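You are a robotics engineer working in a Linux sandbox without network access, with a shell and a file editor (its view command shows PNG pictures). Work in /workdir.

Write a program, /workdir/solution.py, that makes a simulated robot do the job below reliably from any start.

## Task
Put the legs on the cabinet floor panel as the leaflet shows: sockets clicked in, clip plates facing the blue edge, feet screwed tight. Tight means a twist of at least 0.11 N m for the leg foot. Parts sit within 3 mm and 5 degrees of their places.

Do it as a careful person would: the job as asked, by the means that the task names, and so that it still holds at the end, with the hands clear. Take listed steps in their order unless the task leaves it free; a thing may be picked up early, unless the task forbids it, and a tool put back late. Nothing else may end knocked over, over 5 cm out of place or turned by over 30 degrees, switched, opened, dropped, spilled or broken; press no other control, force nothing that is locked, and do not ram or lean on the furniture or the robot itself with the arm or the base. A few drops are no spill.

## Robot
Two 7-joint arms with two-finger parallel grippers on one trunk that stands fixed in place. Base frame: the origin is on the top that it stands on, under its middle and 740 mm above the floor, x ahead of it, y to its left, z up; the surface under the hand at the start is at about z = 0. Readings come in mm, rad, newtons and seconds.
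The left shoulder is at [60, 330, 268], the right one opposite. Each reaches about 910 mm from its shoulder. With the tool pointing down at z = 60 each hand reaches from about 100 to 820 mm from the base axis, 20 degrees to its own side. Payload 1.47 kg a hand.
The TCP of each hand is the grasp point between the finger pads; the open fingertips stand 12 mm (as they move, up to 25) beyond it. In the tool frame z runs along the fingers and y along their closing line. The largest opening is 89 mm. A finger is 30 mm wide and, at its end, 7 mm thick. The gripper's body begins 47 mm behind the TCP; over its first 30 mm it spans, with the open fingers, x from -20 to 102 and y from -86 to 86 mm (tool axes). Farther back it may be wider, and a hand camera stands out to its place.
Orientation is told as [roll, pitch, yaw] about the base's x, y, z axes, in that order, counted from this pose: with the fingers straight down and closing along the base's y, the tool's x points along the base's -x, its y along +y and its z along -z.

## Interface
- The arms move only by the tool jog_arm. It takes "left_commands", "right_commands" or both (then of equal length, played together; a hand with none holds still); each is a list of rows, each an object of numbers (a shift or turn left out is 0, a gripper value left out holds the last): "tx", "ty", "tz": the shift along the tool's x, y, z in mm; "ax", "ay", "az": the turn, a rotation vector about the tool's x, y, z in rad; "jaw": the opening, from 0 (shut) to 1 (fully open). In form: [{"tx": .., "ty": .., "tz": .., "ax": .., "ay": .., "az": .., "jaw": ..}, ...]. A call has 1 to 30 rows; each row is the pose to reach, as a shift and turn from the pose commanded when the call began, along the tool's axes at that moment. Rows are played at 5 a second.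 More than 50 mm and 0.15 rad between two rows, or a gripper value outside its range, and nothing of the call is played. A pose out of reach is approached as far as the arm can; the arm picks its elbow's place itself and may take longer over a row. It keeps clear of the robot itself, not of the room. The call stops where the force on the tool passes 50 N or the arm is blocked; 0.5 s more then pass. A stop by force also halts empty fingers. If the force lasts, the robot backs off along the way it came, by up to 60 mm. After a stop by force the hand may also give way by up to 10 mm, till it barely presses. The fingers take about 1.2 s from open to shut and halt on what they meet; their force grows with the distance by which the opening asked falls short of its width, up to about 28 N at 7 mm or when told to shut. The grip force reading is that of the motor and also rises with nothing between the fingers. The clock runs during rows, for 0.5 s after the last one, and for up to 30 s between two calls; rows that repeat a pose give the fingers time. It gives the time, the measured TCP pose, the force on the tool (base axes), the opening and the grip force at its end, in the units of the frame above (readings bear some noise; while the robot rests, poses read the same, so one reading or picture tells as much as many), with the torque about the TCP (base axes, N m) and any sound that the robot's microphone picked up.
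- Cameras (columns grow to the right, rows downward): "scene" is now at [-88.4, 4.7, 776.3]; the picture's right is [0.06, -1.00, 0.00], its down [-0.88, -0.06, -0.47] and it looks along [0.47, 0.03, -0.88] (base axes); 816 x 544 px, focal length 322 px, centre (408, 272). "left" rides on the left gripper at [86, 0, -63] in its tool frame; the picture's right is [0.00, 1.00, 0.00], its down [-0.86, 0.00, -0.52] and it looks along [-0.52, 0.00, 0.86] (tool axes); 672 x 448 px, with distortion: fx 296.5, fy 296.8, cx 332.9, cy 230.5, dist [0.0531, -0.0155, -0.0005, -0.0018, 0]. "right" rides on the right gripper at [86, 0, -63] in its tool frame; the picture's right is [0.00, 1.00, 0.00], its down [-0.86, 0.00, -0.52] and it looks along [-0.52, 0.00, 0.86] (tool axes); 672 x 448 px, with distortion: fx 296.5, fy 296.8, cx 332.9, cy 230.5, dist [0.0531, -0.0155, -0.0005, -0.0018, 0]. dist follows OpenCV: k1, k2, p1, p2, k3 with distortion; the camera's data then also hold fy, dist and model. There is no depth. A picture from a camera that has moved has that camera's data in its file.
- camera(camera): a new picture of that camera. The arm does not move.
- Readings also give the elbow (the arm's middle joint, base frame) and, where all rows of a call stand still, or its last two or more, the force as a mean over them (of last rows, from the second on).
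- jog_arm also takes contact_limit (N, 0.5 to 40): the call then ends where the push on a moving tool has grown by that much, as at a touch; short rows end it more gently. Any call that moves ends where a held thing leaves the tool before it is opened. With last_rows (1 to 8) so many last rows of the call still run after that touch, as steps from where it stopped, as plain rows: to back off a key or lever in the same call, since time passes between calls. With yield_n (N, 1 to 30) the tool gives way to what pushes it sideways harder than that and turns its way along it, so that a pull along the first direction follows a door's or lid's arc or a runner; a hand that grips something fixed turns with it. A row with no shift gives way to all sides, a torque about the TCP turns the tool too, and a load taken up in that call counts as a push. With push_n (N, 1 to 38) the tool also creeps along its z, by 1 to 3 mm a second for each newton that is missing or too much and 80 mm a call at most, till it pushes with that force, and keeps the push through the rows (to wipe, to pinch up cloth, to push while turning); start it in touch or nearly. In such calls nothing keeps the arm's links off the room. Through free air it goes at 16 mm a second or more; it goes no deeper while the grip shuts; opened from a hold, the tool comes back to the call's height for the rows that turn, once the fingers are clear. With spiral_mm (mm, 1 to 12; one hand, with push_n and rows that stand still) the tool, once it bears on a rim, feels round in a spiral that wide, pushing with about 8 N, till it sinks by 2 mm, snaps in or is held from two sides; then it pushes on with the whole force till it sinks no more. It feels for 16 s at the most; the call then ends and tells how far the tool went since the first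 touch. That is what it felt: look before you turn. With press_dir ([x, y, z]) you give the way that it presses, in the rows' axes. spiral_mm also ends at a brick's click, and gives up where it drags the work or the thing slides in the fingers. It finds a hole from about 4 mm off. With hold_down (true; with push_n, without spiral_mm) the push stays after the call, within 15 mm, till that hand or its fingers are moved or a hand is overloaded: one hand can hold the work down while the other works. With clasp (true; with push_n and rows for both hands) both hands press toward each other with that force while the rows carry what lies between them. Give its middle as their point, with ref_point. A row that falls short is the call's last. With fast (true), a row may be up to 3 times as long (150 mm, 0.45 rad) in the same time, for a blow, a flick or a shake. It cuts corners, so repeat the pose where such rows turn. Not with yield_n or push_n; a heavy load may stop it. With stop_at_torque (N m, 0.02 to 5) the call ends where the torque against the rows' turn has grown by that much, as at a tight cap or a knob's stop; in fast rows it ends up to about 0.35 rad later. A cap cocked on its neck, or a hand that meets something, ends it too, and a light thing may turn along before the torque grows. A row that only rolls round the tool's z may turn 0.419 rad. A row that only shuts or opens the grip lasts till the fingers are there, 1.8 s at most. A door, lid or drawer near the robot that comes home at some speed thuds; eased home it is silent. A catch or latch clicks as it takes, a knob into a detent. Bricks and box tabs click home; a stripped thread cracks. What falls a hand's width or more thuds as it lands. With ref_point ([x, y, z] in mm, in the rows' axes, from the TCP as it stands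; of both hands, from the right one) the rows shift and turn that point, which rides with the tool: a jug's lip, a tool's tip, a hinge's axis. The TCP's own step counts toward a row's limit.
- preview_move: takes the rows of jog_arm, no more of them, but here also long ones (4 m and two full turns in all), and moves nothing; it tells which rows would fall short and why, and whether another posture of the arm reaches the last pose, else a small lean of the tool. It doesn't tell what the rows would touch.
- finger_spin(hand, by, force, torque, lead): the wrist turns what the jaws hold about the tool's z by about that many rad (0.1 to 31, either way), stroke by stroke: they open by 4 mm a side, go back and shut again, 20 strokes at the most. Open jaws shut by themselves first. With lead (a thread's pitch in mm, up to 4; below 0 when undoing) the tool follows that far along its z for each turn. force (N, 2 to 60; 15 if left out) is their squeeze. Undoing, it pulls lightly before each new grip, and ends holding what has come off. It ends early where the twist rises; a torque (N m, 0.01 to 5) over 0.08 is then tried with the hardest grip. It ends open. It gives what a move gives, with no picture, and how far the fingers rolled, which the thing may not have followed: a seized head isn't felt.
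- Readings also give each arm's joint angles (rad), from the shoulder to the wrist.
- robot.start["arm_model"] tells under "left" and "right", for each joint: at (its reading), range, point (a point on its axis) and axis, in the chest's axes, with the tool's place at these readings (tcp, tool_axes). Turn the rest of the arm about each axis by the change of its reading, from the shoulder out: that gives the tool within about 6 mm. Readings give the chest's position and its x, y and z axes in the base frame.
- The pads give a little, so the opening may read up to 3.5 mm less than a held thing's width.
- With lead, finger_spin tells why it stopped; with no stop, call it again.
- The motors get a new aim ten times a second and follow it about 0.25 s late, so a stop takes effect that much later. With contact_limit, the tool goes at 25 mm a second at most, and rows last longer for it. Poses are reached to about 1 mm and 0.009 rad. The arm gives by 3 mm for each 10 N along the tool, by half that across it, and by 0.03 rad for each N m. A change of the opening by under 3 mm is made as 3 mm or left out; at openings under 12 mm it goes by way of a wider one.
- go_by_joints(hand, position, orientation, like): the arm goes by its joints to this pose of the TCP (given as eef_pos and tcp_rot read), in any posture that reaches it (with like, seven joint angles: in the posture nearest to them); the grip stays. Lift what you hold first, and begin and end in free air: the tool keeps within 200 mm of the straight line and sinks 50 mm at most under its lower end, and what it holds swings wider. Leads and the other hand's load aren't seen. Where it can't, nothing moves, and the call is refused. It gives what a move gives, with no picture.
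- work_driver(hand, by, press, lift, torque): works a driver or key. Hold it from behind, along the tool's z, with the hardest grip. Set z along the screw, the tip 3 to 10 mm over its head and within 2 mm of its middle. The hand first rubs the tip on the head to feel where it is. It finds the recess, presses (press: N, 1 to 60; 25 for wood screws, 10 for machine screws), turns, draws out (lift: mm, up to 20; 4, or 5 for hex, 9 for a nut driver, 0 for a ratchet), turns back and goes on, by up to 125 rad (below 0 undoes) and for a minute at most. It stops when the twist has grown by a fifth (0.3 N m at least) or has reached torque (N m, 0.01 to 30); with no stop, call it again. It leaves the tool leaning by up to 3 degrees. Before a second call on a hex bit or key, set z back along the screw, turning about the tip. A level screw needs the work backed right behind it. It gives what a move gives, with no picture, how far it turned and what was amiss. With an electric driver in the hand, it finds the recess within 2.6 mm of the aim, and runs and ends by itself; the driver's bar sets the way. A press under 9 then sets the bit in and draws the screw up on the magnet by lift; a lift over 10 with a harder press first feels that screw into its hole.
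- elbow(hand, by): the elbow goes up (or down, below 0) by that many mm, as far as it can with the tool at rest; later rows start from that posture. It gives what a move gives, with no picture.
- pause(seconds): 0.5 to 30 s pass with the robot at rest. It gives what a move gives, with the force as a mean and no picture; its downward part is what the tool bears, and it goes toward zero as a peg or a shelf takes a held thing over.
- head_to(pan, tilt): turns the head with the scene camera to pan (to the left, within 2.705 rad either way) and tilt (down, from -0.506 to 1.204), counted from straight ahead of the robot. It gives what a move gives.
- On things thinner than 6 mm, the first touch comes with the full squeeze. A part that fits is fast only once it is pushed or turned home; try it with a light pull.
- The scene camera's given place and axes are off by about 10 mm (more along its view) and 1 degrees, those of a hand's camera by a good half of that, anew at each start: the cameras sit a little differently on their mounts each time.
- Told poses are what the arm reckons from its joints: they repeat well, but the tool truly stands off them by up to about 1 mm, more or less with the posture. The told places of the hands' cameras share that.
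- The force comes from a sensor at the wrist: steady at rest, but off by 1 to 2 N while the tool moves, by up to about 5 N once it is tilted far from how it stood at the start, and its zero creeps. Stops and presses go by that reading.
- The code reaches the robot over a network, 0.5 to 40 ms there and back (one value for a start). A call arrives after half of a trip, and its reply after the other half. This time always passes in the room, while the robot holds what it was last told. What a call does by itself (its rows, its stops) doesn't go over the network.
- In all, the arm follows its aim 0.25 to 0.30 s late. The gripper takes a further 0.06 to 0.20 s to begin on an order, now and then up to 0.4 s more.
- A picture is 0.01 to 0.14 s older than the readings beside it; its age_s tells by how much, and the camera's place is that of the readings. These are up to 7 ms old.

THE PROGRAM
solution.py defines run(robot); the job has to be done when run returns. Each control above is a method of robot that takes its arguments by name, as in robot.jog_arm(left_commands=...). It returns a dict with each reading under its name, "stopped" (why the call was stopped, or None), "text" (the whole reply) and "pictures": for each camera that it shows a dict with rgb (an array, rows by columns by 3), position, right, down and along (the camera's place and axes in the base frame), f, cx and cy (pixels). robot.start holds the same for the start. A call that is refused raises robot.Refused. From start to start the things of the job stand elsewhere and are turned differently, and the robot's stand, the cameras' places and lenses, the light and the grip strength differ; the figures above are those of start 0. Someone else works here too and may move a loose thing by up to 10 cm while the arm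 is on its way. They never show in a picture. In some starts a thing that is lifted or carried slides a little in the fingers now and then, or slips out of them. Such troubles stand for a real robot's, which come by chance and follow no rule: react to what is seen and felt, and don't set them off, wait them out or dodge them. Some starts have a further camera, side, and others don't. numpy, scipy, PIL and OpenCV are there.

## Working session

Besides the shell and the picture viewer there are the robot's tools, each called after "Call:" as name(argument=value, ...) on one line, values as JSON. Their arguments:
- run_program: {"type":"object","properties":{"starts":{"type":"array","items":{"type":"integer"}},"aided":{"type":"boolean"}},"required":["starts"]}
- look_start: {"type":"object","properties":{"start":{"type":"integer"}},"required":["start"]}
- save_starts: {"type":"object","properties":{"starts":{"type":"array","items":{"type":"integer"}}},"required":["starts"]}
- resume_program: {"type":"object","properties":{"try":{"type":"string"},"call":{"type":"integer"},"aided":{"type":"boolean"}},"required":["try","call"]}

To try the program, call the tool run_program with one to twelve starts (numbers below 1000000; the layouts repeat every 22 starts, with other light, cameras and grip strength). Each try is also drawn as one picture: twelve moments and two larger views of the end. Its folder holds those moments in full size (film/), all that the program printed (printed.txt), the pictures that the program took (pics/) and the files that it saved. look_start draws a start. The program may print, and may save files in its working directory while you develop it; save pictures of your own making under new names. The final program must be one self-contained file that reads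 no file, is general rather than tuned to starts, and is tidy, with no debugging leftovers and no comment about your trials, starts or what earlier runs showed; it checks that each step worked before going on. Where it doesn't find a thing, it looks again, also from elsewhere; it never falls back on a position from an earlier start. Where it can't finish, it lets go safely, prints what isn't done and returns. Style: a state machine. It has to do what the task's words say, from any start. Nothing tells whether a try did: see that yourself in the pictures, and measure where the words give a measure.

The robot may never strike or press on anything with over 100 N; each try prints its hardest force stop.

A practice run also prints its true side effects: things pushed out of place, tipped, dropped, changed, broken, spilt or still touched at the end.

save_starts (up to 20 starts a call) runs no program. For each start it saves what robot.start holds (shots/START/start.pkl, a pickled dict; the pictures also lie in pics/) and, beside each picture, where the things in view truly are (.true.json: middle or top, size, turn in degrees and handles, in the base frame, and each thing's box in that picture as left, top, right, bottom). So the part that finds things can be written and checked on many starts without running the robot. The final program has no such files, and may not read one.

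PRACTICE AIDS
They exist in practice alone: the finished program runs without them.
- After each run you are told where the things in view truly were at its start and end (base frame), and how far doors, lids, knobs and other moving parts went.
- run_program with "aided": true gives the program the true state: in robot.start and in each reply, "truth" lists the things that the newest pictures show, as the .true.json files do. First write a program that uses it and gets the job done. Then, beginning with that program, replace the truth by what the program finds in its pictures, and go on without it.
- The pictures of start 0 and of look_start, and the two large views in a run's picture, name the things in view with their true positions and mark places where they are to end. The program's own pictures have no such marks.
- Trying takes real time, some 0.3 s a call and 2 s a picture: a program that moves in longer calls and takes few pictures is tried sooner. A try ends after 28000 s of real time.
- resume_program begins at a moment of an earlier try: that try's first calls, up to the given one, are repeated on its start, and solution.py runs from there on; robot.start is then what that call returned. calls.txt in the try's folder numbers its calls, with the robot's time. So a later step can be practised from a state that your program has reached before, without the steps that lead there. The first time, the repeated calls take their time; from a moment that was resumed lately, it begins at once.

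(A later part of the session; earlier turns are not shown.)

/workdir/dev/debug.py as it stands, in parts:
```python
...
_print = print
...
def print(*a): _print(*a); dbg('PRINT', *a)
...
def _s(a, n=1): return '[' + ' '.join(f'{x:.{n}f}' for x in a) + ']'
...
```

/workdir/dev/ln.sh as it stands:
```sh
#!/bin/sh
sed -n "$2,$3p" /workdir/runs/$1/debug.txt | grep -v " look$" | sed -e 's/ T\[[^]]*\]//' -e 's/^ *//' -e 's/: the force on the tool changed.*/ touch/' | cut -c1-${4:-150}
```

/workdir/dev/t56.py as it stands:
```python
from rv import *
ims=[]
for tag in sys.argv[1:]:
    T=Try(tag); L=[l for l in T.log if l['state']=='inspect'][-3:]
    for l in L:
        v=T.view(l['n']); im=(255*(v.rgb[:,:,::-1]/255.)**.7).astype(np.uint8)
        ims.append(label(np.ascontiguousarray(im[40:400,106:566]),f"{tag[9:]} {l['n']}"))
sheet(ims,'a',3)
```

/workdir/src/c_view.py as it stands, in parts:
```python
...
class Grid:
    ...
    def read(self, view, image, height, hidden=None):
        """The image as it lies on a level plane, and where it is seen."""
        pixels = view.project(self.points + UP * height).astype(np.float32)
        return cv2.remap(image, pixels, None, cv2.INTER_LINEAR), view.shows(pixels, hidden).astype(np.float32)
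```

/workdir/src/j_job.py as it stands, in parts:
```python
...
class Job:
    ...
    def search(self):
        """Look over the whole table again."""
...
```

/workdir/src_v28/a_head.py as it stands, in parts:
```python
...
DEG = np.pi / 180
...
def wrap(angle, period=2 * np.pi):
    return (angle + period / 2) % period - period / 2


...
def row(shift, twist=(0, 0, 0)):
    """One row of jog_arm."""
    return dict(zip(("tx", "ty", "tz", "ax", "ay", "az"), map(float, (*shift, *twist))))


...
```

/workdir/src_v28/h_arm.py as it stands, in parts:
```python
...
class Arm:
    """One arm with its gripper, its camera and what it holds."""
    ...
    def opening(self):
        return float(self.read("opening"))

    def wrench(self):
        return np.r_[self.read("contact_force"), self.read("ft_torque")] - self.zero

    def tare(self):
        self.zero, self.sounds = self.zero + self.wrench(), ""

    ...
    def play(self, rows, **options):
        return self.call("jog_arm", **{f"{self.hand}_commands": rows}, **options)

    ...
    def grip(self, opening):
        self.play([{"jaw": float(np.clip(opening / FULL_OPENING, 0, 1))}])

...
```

```bash
cd /workdir/dev && python3 t56.py 029_start19 029_start20 029_start33; grep "loose" ../runs/029_start20/debug.txt | tail -12 | cut -c1-400; grep "loose" ../runs/029_start33/debug.txt | tail -1 | cut -c1-400;  grep "loose" ../runs/029_start19/debug.txt | tail -1 | cut -c1-400
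```

```text
  loose [('f', 337.0, 430.0, 0.9), ('f', 270.0, 223.0, 0.9), ('c', 95.0, 118.0, 1.0), ('f', 304.0, -269.0, 0.9), ('f', 464.0, -263.0, 0.8), ('c', 593.0, -295.0, 0.9), ('l', 87.0, -36.0, 0.6, '?')]
  loose [('f', 337.0, 430.0, 0.9), ('f', 270.0, 223.0, 0.9), ('c', 95.0, 118.0, 1.0), ('f', 304.0, -269.0, 0.9), ('f', 464.0, -263.0, 0.8), ('c', 593.0, -295.0, 0.9)]
  loose [('f', 337.0, 430.0, 0.9), ('f', 270.0, 223.0, 0.9), ('c', 95.0, 118.0, 1.0), ('f', 304.0, -269.0, 0.9), ('f', 464.0, -263.0, 0.8), ('c', 593.0, -295.0, 0.9), ('l', 86.0, -40.0, 0.7, '?')]
  loose [('f', 337.0, 430.0, 0.9), ('f', 270.0, 223.0, 0.9), ('c', 95.0, 118.0, 1.0), ('f', 304.0, -269.0, 0.9), ('f', 464.0, -263.0, 0.8), ('c', 593.0, -295.0, 0.9)]
  loose [('f', 337.0, 430.0, 0.9), ('f', 270.0, 223.0, 0.9), ('c', 95.0, 118.0, 1.0), ('f', 304.0, -269.0, 0.9), ('f', 464.0, -263.0, 0.8), ('c', 594.0, -297.0, 0.9), ('s', 59.0, -60.0, 1.0, '?')]
  loose [('f', 337.0, 430.0, 0.9), ('f', 270.0, 223.0, 0.9), ('c', 95.0, 118.0, 1.0), ('f', 304.0, -269.0, 0.9), ('f', 464.0, -263.0, 0.8), ('c', 594.0, -297.0, 0.9)]
  loose [('f', 337.0, 430.0, 0.9), ('f', 270.0, 223.0, 0.9), ('c', 95.0, 118.0, 1.0), ('f', 304.0, -269.0, 0.9), ('f', 464.0, -263.0, 0.8), ('c', 594.0, -297.0, 0.9), ('l', 87.0, -39.0, 0.6, '?')]
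  loose [('f', 337.0, 430.0, 0.9), ('f', 270.0, 223.0, 0.9), ('c', 95.0, 118.0, 1.0), ('f', 304.0, -269.0, 0.9), ('f', 464.0, -263.0, 0.8), ('c', 594.0, -297.0, 0.9)]
  loose [('f', 337.0, 430.0, 0.9), ('f', 270.0, 223.0, 0.9), ('c', 95.0, 118.0, 1.0), ('f', 304.0, -269.0, 0.9), ('f', 464.0, -263.0, 0.8), ('c', 594.0, -297.0, 0.9), ('l', 87.0, -37.0, 0.8, '?')]
  loose [('f', 337.0, 430.0, 0.9), ('f', 270.0, 223.0, 0.9), ('c', 95.0, 118.0, 1.0), ('f', 304.0, -269.0, 0.9), ('f', 464.0, -263.0, 0.8), ('c', 594.0, -297.0, 0.9)]
  loose [('f', 337.0, 430.0, 0.9), ('f', 270.0, 223.0, 0.9), ('c', 95.0, 118.0, 1.0), ('f', 304.0, -269.0, 0.9), ('f', 464.0, -263.0, 0.8), ('c', 594.0, -297.0, 0.9), ('l', 35.0, -60.0, 0.5, '?')]
  loose [('f', 337.0, 430.0, 0.9), ('f', 270.0, 223.0, 0.9), ('c', 95.0, 118.0, 1.0), ('f', 304.0, -269.0, 0.9), ('f', 464.0, -263.0, 0.8), ('c', 594.0, -297.0, 0.9)]
  loose [('f', 73.0, 431.0, 1.0), ('c', 159.0, 394.0, 0.7), ('f', 411.0, -185.0, 1.0), ('f', 34.0, 230.0, 1.0), ('f', 143.0, -69.0, 0.8), ('c', 47.0, -134.0, 0.8), ('l', 97.0, 127.0, 0.6, 't90')]
  loose [('f', 239.0, 535.0, 1.0), ('f', 267.0, 446.0, 1.0), ('l', 571.0, 420.0, 0.9), ('l', 347.0, 326.0, 1.0), ('c', 71.0, 224.0, 0.9), ('l', 262.0, -151.0, 0.8), ('f', 407.0, -206.0, 1.0), ('c', 180.0, -295.0, 0.8), ('f', 663.0, -223.0, 1.0), ('l', 452.0, -345.0, 1.0), ('s', 78.0, -51.0, 0.8, 't107')]
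```

View /workdir/view/a.png

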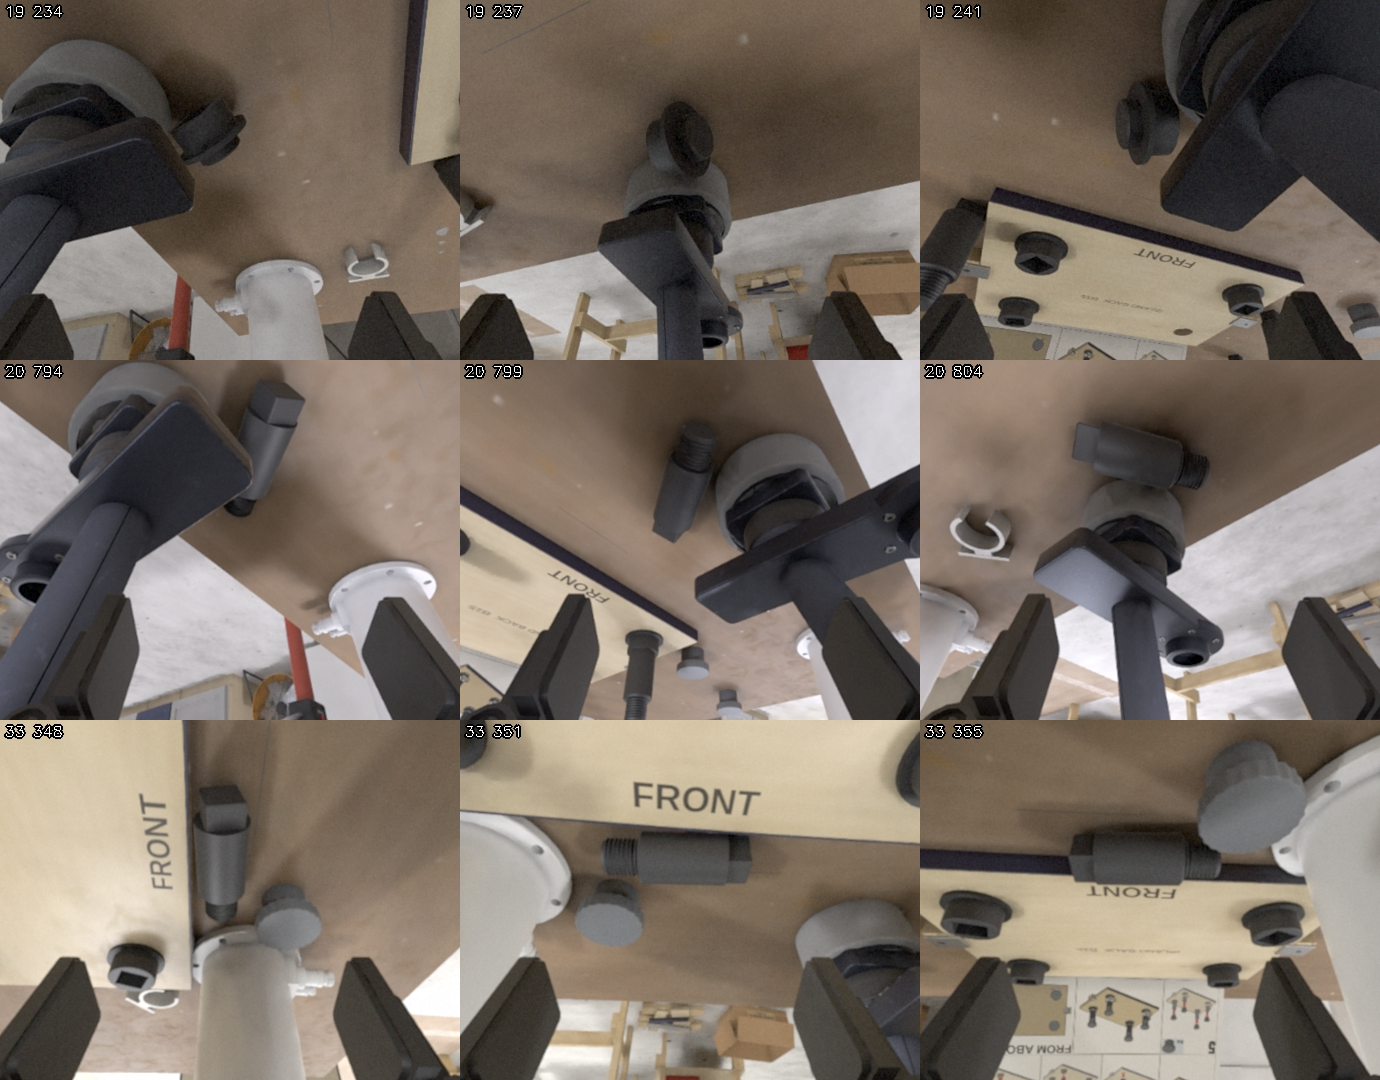

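```bash
cd /workdir && cat > dev/t68.py <<'EOF'
import glob,re,ast
for d in sorted(glob.glob('/workdir/runs/0[12]*')):
    try: L=open(d+'/debug.txt').read().split('\n')
    except: continue
    done='All parts are fitted' in '\n'.join(L[-4:])
    for i,l in enumerate(L):
        m=re.search(r'the (\w+) slipped out',l)
        if not m: continue
        inj=any('injected' in x for x in L[max(0,i-6):i])
        pos=re.search(r'\[([-\d. ]+)\]',L[i-1]); st=[x for x in L[:i] if x.startswith('==')][-1].split()[1]
        k=m.group(1)[0]
        before=[x for x in L[:i] if x.startswith('  loose')][-1]; b=ast.literal_eval(before[8:])
        new=None
        for x in [x for x in L[i:] if x.startswith('  loose')][:4]:
            a=ast.literal_eval(x[8:]); c=[p for p in a if p[0]==k and '?' not in p and not any(abs(p[1]-q[1])+abs(p[2]-q[2])<15 for q in b)]
            if c: new=c[0]; break
        print(d[14:],'inj' if inj else 'NAT',m.group(1),st,pos and pos.group(1),'->',new,'OK' if done else '')
EOF
python3 dev/t68.py
```

```text
026_start101 NAT clip aim 370.1 -199.9 206.4 -> None 
026_start102 NAT socket aim 395.1 -19.8 182.1 -> None 
026_start103 NAT clip aim 314.7 -120.4 210.0 -> None Traceback (most recent call last):
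  File "/workdir/dev/t68.py", line 12, in <module>
    before=[x for x in L[:i] if x.startswith('  loose')][-1]; b=ast.literal_eval(before[8:])
           ~~~~~~~~~~~~~~~~~~~~~~~~~~~~~~~~~~~~~~~~~~~~~^^^^
IndexError: list index out of range
```

```bash
cd /workdir && sed -i "s/before=\[x for x in L\[:i\] if x.startswith('  loose')\]\[-1\]/before=(['  loose []']+[x for x in L[:i] if x.startswith('  loose')])[-1]/" dev/t68.py && python3 dev/t68.py; ls runs | tr '\n' ' '
```

```text
026_start101 NAT clip aim 370.1 -199.9 206.4 -> None 
026_start102 NAT socket aim 395.1 -19.8 182.1 -> None 
026_start103 NAT clip aim 314.7 -120.4 210.0 -> None 
027_start6 NAT leg pick 571.0 281.7 285.8 -> None 
027_start6 NAT leg pick 156.9 257.2 52.3 -> None 
027_start7 NAT clip pick 628.6 413.7 307.1 -> None 
027_start7 NAT clip pick 520.3 398.8 75.5 -> None 
028_start10 inj socket aim 433.7 193.4 190.5 -> ('s', 305.0, 307.0, 0.9, 't99') 
028_start11 inj socket aim 231.7 -93.5 186.4 -> ('s', 305.0, -190.0, 0.9, 't178') 
028_start12 NAT socket aim 467.6 311.8 219.2 -> ('s', 522.0, 395.0, 0.9, 't108') 
028_start12 inj socket aim 368.5 134.4 189.9 -> ('s', 488.0, 125.0, 0.5, 't38') 
028_start14 inj socket aim 297.6 187.6 175.8 -> ('s', 260.0, 310.0, 1.0, 't180') OK
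028_start14 inj leg aim 246.9 23.0 199.1 -> ('l', 322.0, 36.0, 0.8, 't90') OK
028_start14 inj clip aim 228.5 -31.2 213.1 -> ('c', 65.0, -90.0, 0.5) OK
028_start14 inj foot aim 268.6 458.8 186.1 -> ('f', 325.0, 289.0, 0.9, 't4') OK
028_start15 inj socket aim 294.9 81.6 197.1 -> ('s', 294.0, 78.0, 0.8, 't30') 
028_start15 inj leg aim 420.2 169.9 219.0 -> ('l', 360.0, -30.0, 1.0) 
028_start7 inj socket aim 430.5 -87.0 191.8 -> ('s', 360.0, 70.0, 1.0) OK
028_start7 inj leg aim 459.1 286.7 212.9 -> ('l', 519.0, 357.0, 0.8, 't91') OK
028_start7 inj clip aim 323.5 -7.2 203.2 -> ('c', 305.0, 50.0, 0.7, 't90') OK
028_start7 inj foot aim 406.7 -181.4 208.7 -> ('f', 557.0, -335.0, 0.8, 't76') OK
028_start8 inj socket aim 368.3 322.2 192.5 -> ('s', 343.0, 545.0, 1.0, 't180') 
028_start8 NAT socket put_down 390.3 39.6 191.7 -> ('s', 459.0, 168.0, 1.0, 't179') 
028_start9 inj socket aim 256.9 183.8 202.5 -> ('s', 431.0, 293.0, 0.9) 
028_start9 NAT socket pick 178.7 -499.6 140.5 -> ('s', 250.0, -443.0, 0.8, 't179') 
028_start9 inj leg aim 309.4 -214.4 218.3 -> ('l', 256.0, -343.0, 0.5, 't87') 
029_start16 inj socket aim 350.2 56.2 199.7 -> ('s', 411.0, 28.0, 0.9) OK
029_start16 inj leg aim 249.7 16.7 228.4 -> ('l', 224.0, 37.0, 0.8, 't90') OK
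029_start16 inj clip aim 248.5 231.0 227.8 -> ('c', 8.0, 132.0, 0.7) OK
029_start16 inj foot aim 245.1 273.5 251.6 -> ('f', 371.0, 367.0, 0.8, 't74') OK
029_start17 inj socket aim 397.0 -181.3 193.3 -> ('s', 276.0, -256.0, 1.0) 
029_start17 inj leg aim 459.4 -124.8 192.5 -> ('l', 471.0, -201.0, 0.9, 't90') 
029_start17 inj clip aim 304.1 -27.1 212.7 -> ('c', 302.0, 1.0, 0.7) 
029_start17 inj foot aim 264.1 -83.9 249.9 -> ('f', 360.0, 70.0, 1.0) 
029_start18 NAT socket aim 243.4 184.1 179.4 -> ('s', 145.0, 178.0, 0.9, 't179') 
029_start19 inj socket aim 444.0 167.1 195.6 -> None 
029_start20 inj socket aim 457.9 129.4 191.1 -> ('s', 363.0, 23.0, 1.0, 't180') 
029_start20 inj leg aim 284.0 -166.8 220.6 -> None 
029_start21 inj socket aim 431.1 -57.1 190.9 -> ('s', 504.0, -83.0, 0.8, 't116') 
029_start21 inj leg aim 387.5 248.4 224.9 -> ('l', 352.0, 204.0, 0.8, 't90') 
029_start21 inj clip aim 334.2 42.8 190.7 -> ('c', 316.0, 9.0, 0.6) 
029_start21 inj foot aim 439.0 -64.3 248.1 -> None 
029_start33 inj socket aim 176.4 18.3 191.4 -> ('s', 175.0, 30.0, 1.0) 
029_start33 NAT socket pick 260.5 -321.0 135.3 -> None 
029_start33 inj leg aim 242.6 358.8 226.9 -> ('l', 97.0, 127.0, 0.6, 't90') 
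029_start34 inj socket aim 219.1 -106.0 191.6 -> ('s', 246.0, -212.0, 0.7) 
029_start34 inj leg aim 276.1 -174.4 215.5 -> ('l', 289.0, -95.0, 0.7, 't90') 
029_start34 inj clip aim 298.5 -227.8 182.5 -> ('c', 223.0, -233.0, 0.8) 
029_start34 inj foot aim 365.5 -19.1 192.6 -> ('f', 376.0, 57.0, 1.0, 't180') 
002_start1 004_start0 005_start0 006_start0 007_start0 008_start0 009_start0 010_start0 011_start0 012_start0 013_start0 014_start0 015_start0 016_start1 016_start11 016_start13 016_start3 017_start44 017_start46 017_start48 017_start49 017_start50 017_start51 017_start52 017_start53 017_start54 018_start56 018_start58 018_start59 018_start60 018_start61 018_start62 018_start63 018_start64 018_start65 019_start11 020_start11 021_start11 022_start11 023_start0 023_start1 023_start4 024_start0 025_start11 025_start2 025_start3 025_start5 026_start100 026_start101 026_start102 026_start103 026_start104 026_start105 026_start106 026_start11 027_start0 027_start1 027_start2 027_start4 027_start5 027_start6 027_start7 027_start8 028_start10 028_start11 028_start12 028_start14 028_start15 028_start7 028_start8 028_start9 029_start16 029_start17 029_start18 029_start19 029_start20 029_start21 029_start33 029_start34 
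```

```bash
cd /workdir && grep -n "== screw" runs/029_start16/debug.txt; n=$(grep -n "== screw" runs/029_start16/debug.txt | head -1 | cut -d: -f1); sed -n "$n,+110p" runs/029_start16/debug.txt | grep -v " look$" | sed -e 's/^ *//' -e 's/stopped.*: the torque.*/TORQUE/' | awk '{print}' | cut -c1-150 | grep -n "stop0\|jog2 " | tail -45
```

```text
1054:== screw cpu135
1145:== screw cpu137
1247:== screw cpu138
1358:== screw cpu143
4:788 t1307 l jog2  [225.8 260.7 158.0] [0.1 0.0 -149.7] F[-0.2 -0.2 0.2] T[0.04 -0.02 0.01] op64.7  
6:790 t1313 l jog18 stop0.3 [225.6 259.0 157.0] [0.0 0.1 83.0] F[-0.4 -0.2 3.5] T[-0.02 0.05 0.02] op53.2  
7:791 t1315 l jog7 stop0.3 [224.8 259.5 156.5] [-0.1 0.3 30.2] F[-0.7 0.8 3.4] T[-0.01 0.02 0.02] op53.2  
11:795 t1323 l jog2  [225.0 261.0 156.0] [0.2 0.2 -149.7] F[0.1 0.2 0.2] T[-0.04 0.01 0.00] op64.7  
12:796 t1324 l jog2  [226.2 259.9 156.2] [0.2 0.2 -149.7] F[0.3 0.5 0.3] T[-0.09 0.03 0.00] op64.7  
14:798 t1333 l jog18 stop0.3 [224.6 259.4 155.2] [0.1 0.2 82.8] F[-1.4 -1.0 0.5] T[0.04 0.10 0.02] op53.2  
15:799 t1335 l jog7 stop0.3 [225.2 259.7 154.8] [0.3 0.0 30.6] F[-2.0 0.6 2.3] T[0.21 0.25 0.02] op53.2  
19:803 t1344 l jog2  [225.1 260.1 154.6] [0.0 0.1 -149.4] F[-0.1 -0.1 0.0] T[0.02 -0.02 -0.01] op64.7  
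20:804 t1345 l jog2  [226.1 260.5 154.6] [0.0 0.1 -149.4] F[-0.2 -0.3 0.2] T[0.05 -0.04 -0.01] op64.7  
22:806 t1350 l jog18 stop0.3 [225.7 259.0 153.8] [0.3 0.1 82.5] F[-1.2 0.3 3.0] T[0.02 0.09 0.03] op53.2  
23:807 t1352 l jog7 stop0.3 [224.8 259.7 153.4] [0.0 0.3 30.3] F[-1.9 0.0 3.5] T[0.10 0.21 0.03] op53.2  
28:812 t1366 l jog18 stop0.3 [225.8 259.7 151.9] [0.0 0.2 82.9] F[-0.2 -0.3 0.1] T[0.05 0.01 0.01] op53.2  
29:813 t1368 l jog7 stop0.3 [224.7 259.6 151.5] [-0.2 0.0 30.1] F[-0.7 0.1 0.7] T[0.03 -0.04 0.03] op53.2  
34:818 t1382 l jog18 stop0.3 [224.8 259.7 150.7] [0.3 0.2 82.3] F[-1.2 -0.3 0.8] T[0.00 0.18 0.03] op52.9  
35:819 t1384 l jog7 stop0.3 [225.2 260.1 150.3] [0.3 0.1 30.3] F[-3.2 0.2 3.6] T[0.12 0.27 0.03] op52.9  
40:824 t1398 l jog18 stop0.3 [225.2 259.7 149.1] [0.0 0.3 83.0] F[-0.2 0.4 0.4] T[-0.05 -0.02 0.02] op52.9  
41:825 t1400 l jog7 stop0.3 [225.1 259.6 148.6] [0.1 0.3 30.7] F[-0.5 0.4 1.1] T[-0.06 -0.01 0.20] op52.9  
46:830 t1413 l jog18 stop0.3 [225.6 260.4 148.8] [0.0 0.3 84.8] F[-0.5 0.4 0.9] T[0.00 0.03 1.06] op53.5  
47:831 t1416 l jog8 stop0.3 [224.9 259.1 148.5] [0.0 0.1 44.6] F[0.1 0.0 -0.1] T[0.01 0.07 0.01] op54.0 TORQUE
48:832 t1416 l jog2  [224.8 259.1 148.5] [0.0 0.1 44.1] F[0.3 0.2 -0.1] T[0.00 0.04 0.01] op54.0  
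49:833 t1418 l jog2  [224.8 259.2 148.5] [0.0 0.1 43.6] F[0.4 -0.1 -0.3] T[0.06 0.04 0.01] op54.0  
50:834 t1418 l jog2  [224.8 259.2 148.5] [0.0 0.1 43.1] F[0.5 0.0 0.0] T[0.04 0.05 0.01] op54.0  
51:835 t1420 l jog2  [224.8 259.2 148.5] [0.0 0.0 42.6] F[0.5 -0.2 0.2] T[0.04 0.06 0.01] op54.0  
52:836 t1420 l jog2  [224.8 259.2 148.5] [0.0 0.1 42.1] F[0.1 0.0 0.2] T[-0.01 0.05 0.01] op54.0  
53:837 t1422 l jog2  [224.8 259.1 148.5] [0.0 0.1 41.6] F[-0.1 -0.1 0.0] T[0.00 0.03 0.01] op54.0  
54:838 t1422 l jog2  [224.7 259.1 148.5] [0.0 0.1 41.1] F[0.0 -0.3 -0.1] T[0.03 0.05 0.02] op54.0  
55:839 t1423 l jog2  [224.7 259.1 148.5] [0.0 0.1 40.7] F[0.1 -0.3 0.1] T[0.03 0.06 0.04] op54.0  
56:840 t1424 l jog2  [224.7 259.1 148.5] [0.0 0.1 40.4] F[0.2 -0.1 -0.1] T[0.03 0.05 0.11] op54.0  
57:841 t1425 l jog2  [224.6 259.2 148.5] [0.0 0.1 40.0] F[0.2 -0.3 -0.2] T[0.03 0.06 0.20] op54.0  
58:842 t1426 l jog2  [224.6 259.2 148.5] [0.0 0.2 39.6] F[0.2 -0.3 -0.1] T[0.03 0.06 0.33] op54.0  
85:862 t1459 l jog2  [395.9 259.6 158.0] [0.1 0.5 80.4] F[-0.9 0.5 3.0] T[0.01 0.08 -0.01] op53.5  
91:867 t1470 l jog18 stop0.3 [395.8 259.4 157.5] [0.2 0.2 42.9] F[0.1 0.1 0.3] T[-0.03 0.00 0.02] op53.5  
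92:868 t1472 l jog7 stop0.3 [395.7 259.1 157.1] [0.1 0.3 -9.5] F[-0.6 0.8 2.9] T[-0.10 0.00 0.03] op53.5  
97:873 t1486 l jog18 stop0.3 [395.2 259.6 155.9] [0.2 0.4 42.7] F[-1.0 -0.4 2.9] T[-0.01 0.01 0.03] op53.5  
98:874 t1488 l jog7 stop0.3 [395.5 259.7 155.5] [0.1 0.5 -9.6] F[-1.3 -0.3 3.3] T[0.00 -0.05 0.03] op53.5  
102:878 t1496 l jog2  [394.7 260.4 154.9] [0.4 0.7 170.2] F[0.0 -0.2 0.2] T[0.02 0.01 0.00] op65.2  
104:880 t1502 l jog18 stop0.3 [395.5 260.2 153.9] [0.2 0.7 43.0] F[-0.4 -0.2 0.1] T[0.04 -0.04 0.00] op53.5  
105:881 t1504 l jog7 stop0.3 [395.5 259.5 153.5] [0.4 0.6 -9.4] F[-0.5 0.2 -0.1] T[0.09 0.02 0.00] op53.5  
```

```bash
cd /workdir && cat dev/mk.sh; sed -n '826,833p' runs/029_start16/calls.txt; grep -n "^   82[6-9] " runs/029_start16/debug.txt | cut -c1-140; cat > dev/x42.py <<'EOF'


def run(robot):
    arm = Arm(robot, 'left', dict(robot.start))
    def show(tag, r): _print(tag, _s(arm.read('tcp_rot') / DEG), 'Tz', round(arm.wrench()[5], 2), 'op', arm.opening(), (r or '')[:90])
    def rows(degs): return [row((0, 0, 0), (0, 0, d * DEG)) for d in degs]
    def again():
        arm.grip(65); arm.tare(); arm.grip(0)
    arm.tare()
    show('start', None)
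    for tag, degs in [('slow1', np.arange(1, 12)), ('slow2', 2 * np.arange(1, 9)), ('ramp', [0.5, 1, 2, 4, 8, 15, 22, 29]), ('still', [0, 0, 0, 7.5, 15, 22, 29]), 
                      ('tiny', [0.1, 0.2, 0.3, 7.5, 15, 22, 29]), ('ramp2', [0.5, 1, 7.5, 15, 22, 29]), ('slow3', 3 * np.arange(1, 8)), ('plain', [7.5, 15, 22, 29])]:
        y0 = arm.read('tcp_rot')[2]
        r = arm.play(rows(degs), stop_at_torque=0.3)
        show(f"{tag} turned {wrap(y0 - arm.read('tcp_rot')[2]) / DEG:.1f}", r)
        arm.grip(65)
        arm.play(rows(np.linspace(0, -wrap(y0 - arm.read('tcp_rot')[2]) / DEG, 6)))
        arm.tare(); arm.grip(0)
    _print(robot.preview_move(left_commands=rows(np.arange(1, 30) * 7.5))['text'])
    _print(robot.preview_move(left_commands=rows(np.arange(1, 30) * -7.5)))
EOF
sh dev/mk.sh x42.py
```

```text
#!/bin/sh
cd /workdir; cat src/*.py dev/debug.py dev/$1 > solution.py; python3 -m py_compile solution.py
826 1405.0 s jog_arm
827 1407.0 s jog_arm
828 1408.9 s jog_arm
829 1413.1 s jog_arm
830 1415.5 s jog_arm
831 1416.5 s jog_arm
832 1417.5 s jog_arm
833 1418.5 s jog_arm
1095:   826 t1401 l jog1  [225.1 259.6 148.6] [0.1 0.3 30.1] F[-0.1 0.6 0.6] T[-0.09 -0.01 0.00] op64.7  
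1096:   827 t1405 l jog18  [226.0 259.3 148.5] [-0.2 0.1 158.1] F[-0.2 0.1 0.0] T[-0.02 -0.01 -0.01] op64.7  
1097:   828 t1407 l jog7  [225.6 260.2 148.7] [-0.1 0.2 -149.7] F[-0.4 0.2 0.4] T[-0.03 -0.05 -0.01] op64.7  
1098:   829 t1409 l jog1  [225.7 260.1 149.0] [-0.1 0.1 -149.7] F[0.1 0.1 0.2] T[-0.01 0.02 0.01] op53.2  
```

Call:
resume_program(try="029_start16", call=828)

```text
start 16: the program ran to its end; ended at 1469 s after 34 calls; force stops 0; side effects: none; picture: runs/030_start16/film.png
truly, at the start (base frame, mm): cabinet leg middle [364.0, 602.0, 52.0], turned 92.0 degrees; toe kick clip middle [107.0, 199.0, 10.0], turned 8.0 degrees; cabinet leg middle [386.0, -118.0, 52.0], turned 149.0 degrees; toe kick clip middle [244.0, -111.0, 10.0], turned -70.0 degrees; cabinet leg middle [209.0, -406.0, 52.0], turned 96.0 degrees; leg foot middle [121.0, 76.0, 19.0], turned 9.0 degrees; leg socket middle [374.0, -409.0, 18.0], turned -33.0 degrees; leg foot middle [99.0, -205.0, 19.0], turned 137.0 degrees; leg foot middle [495.0, 400.0, 19.0], turned -1.0 degrees; leg socket middle [469.0, -222.0, 18.0], turned -23.0 degrees; leg foot middle [312.0, -258.0, 19.0], turned 116.0 degrees; leaflet middle [579.0, 74.0, 133.0], turned -90.0 degrees
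truly, at the end (base frame, mm): cabinet leg middle [225.0, 260.0, 78.0], turned -22.0 degrees; toe kick clip middle [218.0, 260.0, 53.0], turned -97.0 degrees; cabinet leg middle [395.0, 260.0, 78.0], turned 115.0 degrees; toe kick clip middle [219.0, -20.0, 53.0], turned -91.0 degrees; cabinet leg middle [395.0, -20.0, 78.0], turned -14.0 degrees; cabinet leg middle [225.0, -20.0, 78.0], turned 56.0 degrees; leg socket middle [395.0, 260.0, 26.0], turned -65.0 degrees; leg foot middle [121.0, 76.0, 19.0], turned 9.0 degrees; leg socket middle [225.0, -20.0, 26.0], turned 57.0 degrees; leg foot middle [99.0, -205.0, 19.0], turned 137.0 degrees; leg socket middle [395.0, -20.0, 26.0], turned 168.0 degrees; leg foot middle [381.0, 31.0, 43.0], turned 32.0 degrees; leg socket middle [225.0, 260.0, 26.0], turned -22.0 degrees; leg foot middle [312.0, -258.0, 19.0], turned 116.0 degrees; leaflet middle [591.0, 80.0, 133.0], turned -93.0 degrees
start [0.5 0.2 -38.7] Tz 0.0 op 0.0 
slow1 turned 10.8 [0.5 0.2 -49.5] Tz -0.01 op 0.0 
slow2 turned 16.0 [0.5 0.2 -54.7] Tz 0.0 op 0.0 
ramp turned 29.2 [0.2 0.2 -67.9] Tz 0.0 op 0.0 
still turned 29.2 [0.2 0.2 -67.6] Tz 0.01 op 0.0 
tiny turned 29.0 [0.3 0.1 -67.3] Tz 0.0 op 0.0 
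ramp2 turned 29.1 [0.3 0.5 -67.4] Tz 0.0 op 0.0 
slow3 turned 21.1 [0.3 0.2 -59.1] Tz 0.0 op 0.0 
plain turned 29.4 [0.2 0.1 -67.3] Tz -0.01 op 0.0 
every row is in reach
{'stopped': None, 'text': "left hand would fall short: row 5, 6, 7, 8, 9, 10, 11, 12, 13, 14, 15, 16, 17, 18, 19, 20, 21, 22, 23, 24, 25, 26, 27 (row 5: the arm would meet the robot's body; short by 0.0 mm and 0.122 rad; another posture of the arm reaches the last pose)", 'left hand would fall short': "row 5, 6, 7, 8, 9, 10, 11, 12, 13, 14, 15, 16, 17, 18, 19, 20, 21, 22, 23, 24, 25, 26, 27 (row 5: the arm would meet the robot's body; short by 0.0 mm and 0.122 rad; another posture of the arm reaches the last pose)", 'pictures': {}}
```

```bash
cd /workdir && for s in 0 1 2 4 5; do grep -n "stop0.3.*torque" runs/027_start$s/debug.txt | head -1 | cut -c1-150; done; n=$(grep -n "stop0.3.*torque" runs/027_start0/debug.txt | head -1 | cut -d: -f1); sh dev/ln.sh 027_start0 $((n-3)) $((n+10)); grep -n "go_\|look" runs/027_start0/debug.txt | head -3; head -4 runs/027_start0/calls.txt
```

```text
3:   2 t5 l go_  [294.0 465.3 350.2] [0.0 0.0 -149.8] F[0.2 0.0 0.1] T[0.01 0.04 -0.01] op88.8  
5:   4 t9 r go_  [293.4 -465.3 349.6] [-0.1 0.2 149.9] F[0.3 0.1 0.1] T[-0.01 0.04 0.00] op88.8  
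6:   5 t11 l go_  [330.3 519.3 400.1] [0.1 27.8 -145.1] F[0.3 -0.2 -0.3] T[-0.02 0.03 0.04] op88.8  
1 1.4 s jog_arm
2 5.2 s go_by_joints
3 6.0 s jog_arm
4 9.4 s go_by_jointssed: invalid option -- '3'
Usage: sed [OPTION]... {script-only-if-no-other-script} [input-file]...

  -n, --quiet, --silent
                 suppress automatic printing of pattern space
      --debug
                 annotate program execution
  -e script, --expression=script
                 add the script to the commands to be executed
  -f script-file, --file=script-file
                 add the contents of script-file to the commands to be executed
  --follow-symlinks
                 follow symlinks when processing in place
  -i[SUFFIX], --in-place[=SUFFIX]
                 edit files in place (makes backup if SUFFIX supplied)
  -l N, --line-length=N
                 specify the desired line-wrap length for the 'l' command
  --posix
                 disable all GNU extensions.
  -E, -r, --regexp-extended
                 use extended regular expressions in the script
                 (for portability use POSIX -E).
  -s, --separate
                 consider files as separate rather than as a single,
                 continuous long stream.
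      --sandbox
                 operate in sandbox mode (disable e/r/w commands).
  -u, --unbuffered
                 load minimal amounts of data from the input files and flush
                 the output buffers more often
  -z, --null-data
                 separate lines by NUL characters
      --help     display this help and exit
      --version  output version information and exit

If no -e, --expression, -f, or --file option is given, then the first
non-option argument is taken as the sed script to interpret.  All
remaining arguments are names of input files; if no input files are
specified, then the standard input is read.

GNU sed home page: <https://www.gnu.org/software/sed/>.
General help using GNU software: <https://www.gnu.org/gethelp/>.
```

```bash
cd /workdir && for s in 0 1 2 4 5; do grep -n "stop0.3.*stopped" runs/027_start$s/debug.txt | head -1 | cut -c1-220; done; n=$(grep -n "stop0.3.*stopped" runs/027_start0/debug.txt | head -1 | cut -d: -f1); sh dev/ln.sh 027_start0 $((n-3)) $((n+10)); grep -n "PRINT" runs/027_start0/debug.txt
```

```text
144:PRINT {'name': 'cabinet leg', 'centre': [-222.0, 117.0, -721.0], 'size': [38.0, 38.0, 104.0], 'yaw': 3.0, 'tilt': 90, 'foot_top_z': [-742.0, -699.0]}
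145:PRINT {'name': 'toe kick clip', 'centre': [248.0, -1.0, 29.0], 'size': [50.0, 55.0, 20.0], 'yaw': -141.0, 'tilt': 0, 'foot_top_z': [19.0, 39.0]}
146:PRINT {'name': 'leg foot', 'centre': [313.0, -104.0, 43.0], 'size': [54.0, 54.0, 38.0], 'yaw': 13.0, 'tilt': 75, 'foot_top_z': [3.0, 83.0]}sed: invalid option -- '3'
Usage: sed [OPTION]... {script-only-if-no-other-script} [input-file]...

  -n, --quiet, --silent
                 suppress automatic printing of pattern space
      --debug
                 annotate program execution
  -e script, --expression=script
                 add the script to the commands to be executed
  -f script-file, --file=script-file
                 add the contents of script-file to the commands to be executed
  --follow-symlinks
                 follow symlinks when processing in place
  -i[SUFFIX], --in-place[=SUFFIX]
                 edit files in place (makes backup if SUFFIX supplied)
  -l N, --line-length=N
                 specify the desired line-wrap length for the 'l' command
  --posix
                 disable all GNU extensions.
  -E, -r, --regexp-extended
                 use extended regular expressions in the script
                 (for portability use POSIX -E).
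  -s, --separate
                 consider files as separate rather than as a single,
                 continuous long stream.
      --sandbox
                 operate in sandbox mode (disable e/r/w commands).
  -u, --unbuffered
                 load minimal amounts of data from the input files and flush
                 the output buffers more often
  -z, --null-data
                 separate lines by NUL characters
      --help     display this help and exit
      --version  output version information and exit

If no -e, --expression, -f, or --file option is given, then the first
non-option argument is taken as the sed script to interpret.  All
remaining arguments are names of input files; if no input files are
specified, then the standard input is read.

GNU sed home page: <https://www.gnu.org/software/sed/>.
General help using GNU software: <https://www.gnu.org/gethelp/>.
```

```bash
cd /workdir && for s in 026_start104 026_start105 026_start106 025_start2 025_start3; do echo $s $(grep -c "slipped" runs/$s/debug.txt) $(grep -n "stop0.3.*stopped" runs/$s/debug.txt | head -1 | cut -c1-120); done; n=$(grep -n "stop0.3.*stopped" runs/026_start104/debug.txt | head -1 | cut -d: -f1); sed -n "$n,+9p" runs/026_start104/debug.txt | cut -c1-130; c=$(sed -n "${n}p" runs/026_start104/debug.txt | awk '{print $1}'); sed -n "$((c-2)),$((c+1))p" runs/026_start104/calls.txt
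```

```text
026_start104 0 681: 507 t877 l jog18 stop0.3 [223.9 260.1 148.5] [0.1 -0.1 -142.6] F[-0.0 -0.1 0.2] T[-0.03 -0.02 0.01] op53.2 stoppe
026_start105 0 561: 411 t719 l jog8 stop0.3 [274.7 211.4 148.8] [-0.1 0.2 92.2] F[0.3 0.0 0.0] T[-0.03 0.02 -0.01] op53.6 stopped in
026_start106 0 653: 483 t868 l jog18 stop0.3 [185.5 256.7 146.0] [-0.2 -29.9 161.9] F[-0.1 0.2 -0.3] T[-0.09 -0.06 0.06] op53.0 stopp
025_start2 0 585: 425 t632 l jog18 stop0.3 [224.6 159.9 150.1] [0.3 -0.1 -157.5] F[0.0 -0.1 0.7] T[0.03 0.00 0.02] op53.1 stopped i
025_start3 0
   507 t877 l jog18 stop0.3 [223.9 260.1 148.5] [0.1 -0.1 -142.6] F[-0.0 -0.1 0.2] T[-0.03 -0.02 0.01] op53.2 stopped in row 3 (le
   508 t878 l jog2  [223.9 260.1 148.4] [0.1 -0.1 -143.1] F[-0.1 0.0 0.3] T[-0.02 0.03 0.01] op53.2  
   509 t879 l jog2  [223.8 260.0 148.4] [0.1 -0.1 -143.6] F[-0.0 0.2 0.0] T[-0.06 0.05 0.01] op53.2  
   510 t880 l jog2  [223.8 260.0 148.4] [0.1 -0.1 -144.1] F[-0.3 0.0 0.2] T[-0.03 -0.02 0.01] op53.2  
   511 t881 l jog2  [223.9 259.9 148.5] [0.1 -0.1 -144.6] F[-0.0 -0.2 0.3] T[-0.04 0.00 0.01] op53.2  
   512 t882 l jog2  [223.9 259.9 148.4] [0.1 -0.1 -145.0] F[0.1 0.0 0.3] T[-0.05 0.01 0.05] op53.2  
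   513 t882 l jog2  [223.9 259.9 148.4] [0.1 -0.1 -145.3] F[0.2 0.0 0.4] T[-0.04 0.01 0.12] op53.2  
   514 t883 l jog2  [223.9 259.8 148.4] [0.1 -0.1 -145.5] F[-0.0 -0.1 0.2] T[-0.03 -0.02 0.17] op53.2  
   515 t884 l jog2  [224.0 259.8 148.4] [0.0 -0.2 -146.0] F[-0.1 -0.4 0.4] T[0.02 -0.02 0.32] op53.2  
   516 t885 l jog1  [224.0 259.8 148.4] [0.0 -0.2 -146.5] F[-0.0 -0.1 0.1] T[0.02 -0.01 0.00] op64.8  
505 874.0 s jog_arm
506 875.9 s jog_arm
507 876.9 s jog_arm
508 877.8 s jog_arm
```

Call:
resume_program(try="026_start104", call=515)

```text
start 104: the program ran to its end; ended at 931 s after 34 calls; force stops 0; side effects: legs foot2 is still touched; picture: runs/031_start104/film.png
truly, at the start (base frame, mm): cabinet leg middle [364.0, 602.0, 52.0], turned 92.0 degrees; toe kick clip middle [107.0, 199.0, 10.0], turned 8.0 degrees; cabinet leg middle [386.0, -118.0, 52.0], turned 149.0 degrees; toe kick clip middle [244.0, -111.0, 10.0], turned -70.0 degrees; cabinet leg middle [209.0, -406.0, 52.0], turned 96.0 degrees; leg foot middle [121.0, 76.0, 19.0], turned 9.0 degrees; leg socket middle [374.0, -409.0, 18.0], turned -33.0 degrees; leg foot middle [99.0, -205.0, 19.0], turned 137.0 degrees; leg foot middle [495.0, 400.0, 19.0], turned -1.0 degrees; leg socket middle [469.0, -222.0, 18.0], turned -23.0 degrees; leg foot middle [312.0, -258.0, 19.0], turned 116.0 degrees; leaflet middle [579.0, 74.0, 133.0], turned -90.0 degrees
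truly, at the end (base frame, mm): cabinet leg middle [395.0, 260.0, 78.0], turned -66.0 degrees; toe kick clip middle [218.0, -20.0, 53.0], turned -90.0 degrees; cabinet leg middle [225.0, 260.0, 79.0], turned 66.0 degrees; toe kick clip middle [218.0, 260.0, 53.0], turned -88.0 degrees; cabinet leg middle [395.0, -20.0, 78.0], turned 40.0 degrees; cabinet leg middle [225.0, -20.0, 78.0], turned 146.0 degrees; leg socket middle [395.0, 260.0, 26.0], turned -66.0 degrees; leg foot middle [121.0, 76.0, 19.0], turned 9.0 degrees; leg socket middle [225.0, -20.0, 26.0], turned 56.0 degrees; leg foot middle [99.0, -205.0, 19.0], turned 137.0 degrees; leg socket middle [395.0, -20.0, 26.0], turned 129.0 degrees; leg foot middle [225.0, 260.0, 125.0], turned -62.0 degrees; leg socket middle [225.0, 260.0, 26.0], turned -113.0 degrees; leg foot middle [312.0, -258.0, 19.0], turned 116.0 degrees; leaflet middle [579.0, 74.0, 133.0], turned -90.0 degrees
start [0.0 -0.2 -146.0] Tz 0.0 op 53.2 
slow1 turned 0.2 [0.0 -0.2 -146.2] Tz 0.05 op 53.2 stopped in row 3 (left hand): the torque grew by the amount asked; the commanded pose is n
slow2 turned 1.3 [0.0 -0.3 -147.5] Tz 0.27 op 53.2 stopped in row 3 (left hand): the torque grew by the amount asked; the commanded pose is n
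ramp turned 1.1 [0.0 -0.3 -147.3] Tz 0.21 op 53.2 stopped in row 5 (left hand): the torque grew by the amount asked; the commanded pose is n
still turned 2.6 [0.1 -0.4 -148.5] Tz 0.01 op 53.6 stopped in row 5 (left hand): the torque grew by the amount asked; the commanded pose is n
tiny turned 4.9 [0.1 -0.4 -150.5] Tz 0.02 op 54.1 stopped in row 6 (left hand): the torque grew by the amount asked; the commanded pose is n
ramp2 turned 5.7 [0.2 -0.4 -151.1] Tz 0.0 op 54.1 stopped in row 5 (left hand): the torque grew by the amount asked; the commanded pose is n
slow3 turned 4.0 [0.2 -0.4 -149.5] Tz 0.25 op 53.6 stopped in row 4 (left hand): the torque grew by the amount asked; the commanded pose is n
plain turned 2.2 [0.2 -0.4 -147.6] Tz 0.0 op 53.6 stopped in row 2 (left hand): the torque grew by the amount asked; the commanded pose is n
every row is in reach
{'stopped': None, 'text': "left hand would fall short: row 20, 21, 22, 23, 24, 25, 26, 27, 28, 29 (row 20: the arm would meet the robot's body; short by 0.0 mm and 0.14 rad; another posture of the arm reaches the last pose)", 'left hand would fall short': "row 20, 21, 22, 23, 24, 25, 26, 27, 28, 29 (row 20: the arm would meet the robot's body; short by 0.0 mm and 0.14 rad; another posture of the arm reaches the last pose)", 'pictures': {}}
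```

```bash
cd /workdir && cat > dev/t69.py <<'EOF'
import glob,re
for d in sorted(glob.glob('/workdir/runs/02[5689]*')):
    L=open(d+'/debug.txt').read().split('\n'); seq=None
    for l in L+['==']:
        if l.startswith('=='):
            if seq and any(x[1]>.5 and not x[2] for x in seq):
                k=next(i for i,x in enumerate(seq) if x[1]>.5 or x[2]); print(d[14:],' '.join(f"{a}:{b:.2f}{'*'*c}" for a,b,c in seq[max(0,k-2):k+6]), len(seq)-k)
            seq=[] if 'screw' in l else None
        elif seq is not None and 'stop0.3' in l:
            seq.append((re.search(r'jog(\d+)',l).group(1),float(re.search(r'T\[\S+ \S+ (\S+)\]',l).group(1)),'stopped' in l))
EOF
python3 dev/t69.py
```

```text
025_start2 18:0.02 7:0.20 18:1.12 8:0.89 18:1.11 8:0.88 18:1.16 8:0.90 9
026_start100 18:0.02 7:0.20 18:1.00 8:-0.01* 2
026_start100 18:0.01 7:0.20 18:0.84 8:-0.03* 2
026_start104 18:0.01 7:0.19 18:1.09 8:0.70 18:1.07 8:0.71 18:0.01* 5
026_start104 18:0.03 7:0.19 18:0.69 8:0.11* 2
026_start105 18:0.03 7:0.20 18:0.91 8:-0.01* 2
026_start105 18:0.01 7:0.19 18:0.86 8:-0.08* 2
026_start106 18:0.05 6:-0.01 18:1.08 7:0.95 18:1.05 7:0.98 18:0.06* 5
026_start106 18:0.04 7:0.22 18:-0.06* 18:0.85 8:-0.10* 3
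026_start106 18:0.00 7:0.13 18:1.30 8:0.93 18:1.29 8:0.94 18:1.28 8:0.94 10
028_start14 18:0.04 7:0.21 18:1.06 8:0.74 18:1.07 8:0.75 18:1.07 8:0.73 12
028_start14 18:1.06 8:0.74 18:1.07 8:0.71 18:1.05 8:0.00* 6
028_start14 18:0.00 7:0.19 18:-0.08* 18:1.28 8:0.88 18:1.31 8:0.89 18:-0.06* 6
028_start14 18:0.03 7:0.16 18:1.35 8:0.93 18:1.21 8:0.92 18:-0.14* 5
028_start7 18:0.02 7:0.20 18:1.34 8:0.86 18:-0.01* 3
028_start7 18:0.01 7:0.18 18:1.02 8:0.01* 2
028_start7 18:0.01 7:0.18 18:1.12 8:0.99 18:1.07 8:0.99 18:0.00* 5
029_start16 18:0.02 7:0.20 18:1.06 8:0.01* 2
029_start16 18:0.02 7:0.20 18:0.73 8:0.11* 2
029_start16 18:0.01 7:0.20 18:1.16 8:0.97 18:1.11 8:0.98 18:1.13 8:0.92 11
029_start17 18:0.01 7:0.17 18:0.90 8:0.00* 2
029_start17 18:0.02 7:0.20 18:1.06 8:0.71 18:1.08 8:0.65 18:-0.06* 18:1.06 11
029_start17 18:1.08 8:0.71 18:-0.09* 3
029_start21 18:0.02 7:0.18 18:0.96 8:-0.01* 2
029_start34 18:0.01 7:0.03 18:0.00* 18:0.01 7:0.02 18:1.01 8:0.00* 5
029_start34 18:0.04 7:0.21 18:0.67 8:0.01* 2
029_start34 18:0.03 7:0.20 18:1.03 8:0.70 18:1.02 8:-0.06* 4
```

```bash
cd /workdir && grep -n "PRINT" runs/029_start34/debug.txt | cut -c1-130 | head -30; n=$(grep -n "fell short" runs/029_start34/debug.txt | head -1 | cut -d: -f1); sh dev/ln.sh 029_start34 $((n-22)) $((n+22)) 130
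```

```text
63:PRINT injected drop socket [224.8, -118.8, 191.9]
67:PRINT Setback: the socket slipped out of the fingers
399:PRINT injected drop leg [284.7, -156.5, 215.3]
403:PRINT Setback: the leg slipped out of the fingers
581:PRINT injected drop clip [286.9, -235.4, 182.8]
585:PRINT Setback: the clip slipped out of the fingers
960:PRINT injected drop foot [347.9, -22.5, 192.3]
964:PRINT Setback: the foot slipped out of the fingers
1229:PRINT Setback: the left arm did not arrive: it fell short
1247:PRINT Setback: the left arm did not arrive: it fell short
1261:PRINT Setback: the left arm did not arrive: it fell short
1272:PRINT Setback: the left arm has no free way
1284:PRINT Not done: foot 4
load foot s0.91 in tool [-0.2, -0.42, 43.62] ax[0.0, 0.2] yaw10.0 moved [-0.7, 0.3, -0.1] [-0.0, 0.0, -0.0]
== aim cpu118
937 t1543 l go_  [395.6 -119.7 249.4] [0.1 0.0 -80.3] F[-0.2 0.3 -0.4] op54.0  
load foot s0.99 in tool [-0.01, -0.67, 43.87] ax[0.0, 0.2] yaw10.0 moved [0.1, 0.3, -0.3] [-0.0, 0.0, -0.0]
panel [0.85, -0.35, -0.06] -0.02
== insert cpu118
939 t1547 l jog3 cont8 [395.6 -120.3 178.7] [0.1 -0.1 -79.9] F[-0.2 0.3 -0.6] op54.0  
940 t1548 l jog2  [396.8 -119.9 178.9] [0.1 -0.1 -79.9] F[-0.2 0.0 -0.6] op54.0  
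941 t1549 l jog2  [395.7 -120.1 178.7] [0.2 -0.1 -79.9] F[-0.2 0.2 -0.8] op54.0  
942 t1550 l jog2  [396.8 -119.9 179.6] [0.2 -0.1 -79.9] F[-0.3 0.4 -0.9] op54.0  
943 t1553 l jog16 cont4 [396.6 -120.0 163.0] [0.1 -0.1 -79.9] F[0.2 -0.4 0.7] op54.0  
944 t1555 l jog16 cont4 [396.3 -120.3 158.7] [0.0 0.1 -79.9] F[-1.0 -0.9 1.4] op54.0 stopped in row 8 (left hand) touch
945 t1556 l jog3  [396.3 -120.5 158.7] [0.0 0.1 -79.9] F[-1.9 0.9 5.9] op54.0  
== start_thread cpu118
946 t1557 l jog2  [396.2 -120.6 158.7] [0.0 0.1 -79.9] F[-1.8 0.7 4.5] op54.0  
947 t1558 l jog2  [396.5 -120.4 158.7] [-0.2 0.1 -79.9] F[-1.4 -0.5 1.4] op54.0  
948 t1559 l jog1  [396.4 -120.4 158.7] [0.4 0.0 -79.9] F[0.2 -0.3 0.9] op66.4  
== screw cpu118
949 t1560 l jog1  [396.5 -120.2 158.5] [-0.2 0.1 -80.4] F[0.1 -0.2 0.5] op66.4  
950 t1563 l jog13  [396.9 -119.1 157.8] [0.3 -0.2 -19.1] F[0.0 -0.4 0.7] op66.4  
PRINT Setback: the left arm did not arrive: it fell short
== recover cpu118
951 t1565 l jog1  [395.6 -119.2 158.8] [0.3 -0.2 -19.1] F[0.1 -0.3 0.6] op78.4  
952 t1567 l jog6  [395.6 -119.5 239.3] [0.4 -0.2 -19.1] F[0.2 0.1 0.3] op78.4  
953 t1568 l jog1  [395.7 -119.4 239.5] [0.4 -0.2 -19.1] F[0.2 -0.4 0.5] op88.8  
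== check cpu118
panel [-0.56, 0.42, -0.01] 0.01
fitted foot 3 s0.95 off [-0.1, 0.3, 8.2] [-0.4, -0.1, 0.0]
== regrip cpu118
955 t1569 l jog1  [395.7 -119.4 239.5] [0.4 -0.2 -19.1] F[0.1 -0.4 0.4] op64.8  
956 t1570 l jog1  [396.2 -119.1 264.7] [0.4 -0.2 -19.0] F[0.4 -0.1 0.7] op64.8  
957 t1571 l jog1  [395.8 -119.9 289.6] [0.4 -0.3 -19.1] F[0.1 -0.0 0.5] op64.8  
958 t1572 l jog1  [395.7 -118.3 313.1] [0.5 -0.2 -19.5] F[0.3 -0.1 0.6] op64.8  
959 t1576 l go_  [396.2 -120.0 228.4] [0.3 0.0 -80.4] F[0.0 -0.2 0.3] op64.8  
== screw cpu119
960 t1579 l jog3 cont8 [396.5 -120.4 158.3] [0.3 0.0 -80.3] F[0.3 -0.5 0.6] op64.8  
961 t1583 l jog12  [396.6 -119.0 157.9] [0.3 0.4 -18.7] F[0.1 -0.4 0.6] op64.8  
PRINT Setback: the left arm did not arrive: it fell short
== recover cpu119
962 t1584 l jog1  [395.6 -120.0 157.8] [0.3 0.4 -18.7] F[0.4 -0.3 0.6] op76.8  
963 t1586 l jog6  [395.1 -119.6 239.7] [0.3 0.4 -18.7] F[0.2 0.1 0.4] op76.8  
964 t1587 l jog1  [395.1 -119.6 239.8] [0.3 0.4 -18.7] F[0.4 -0.1 0.5] op88.8  
```

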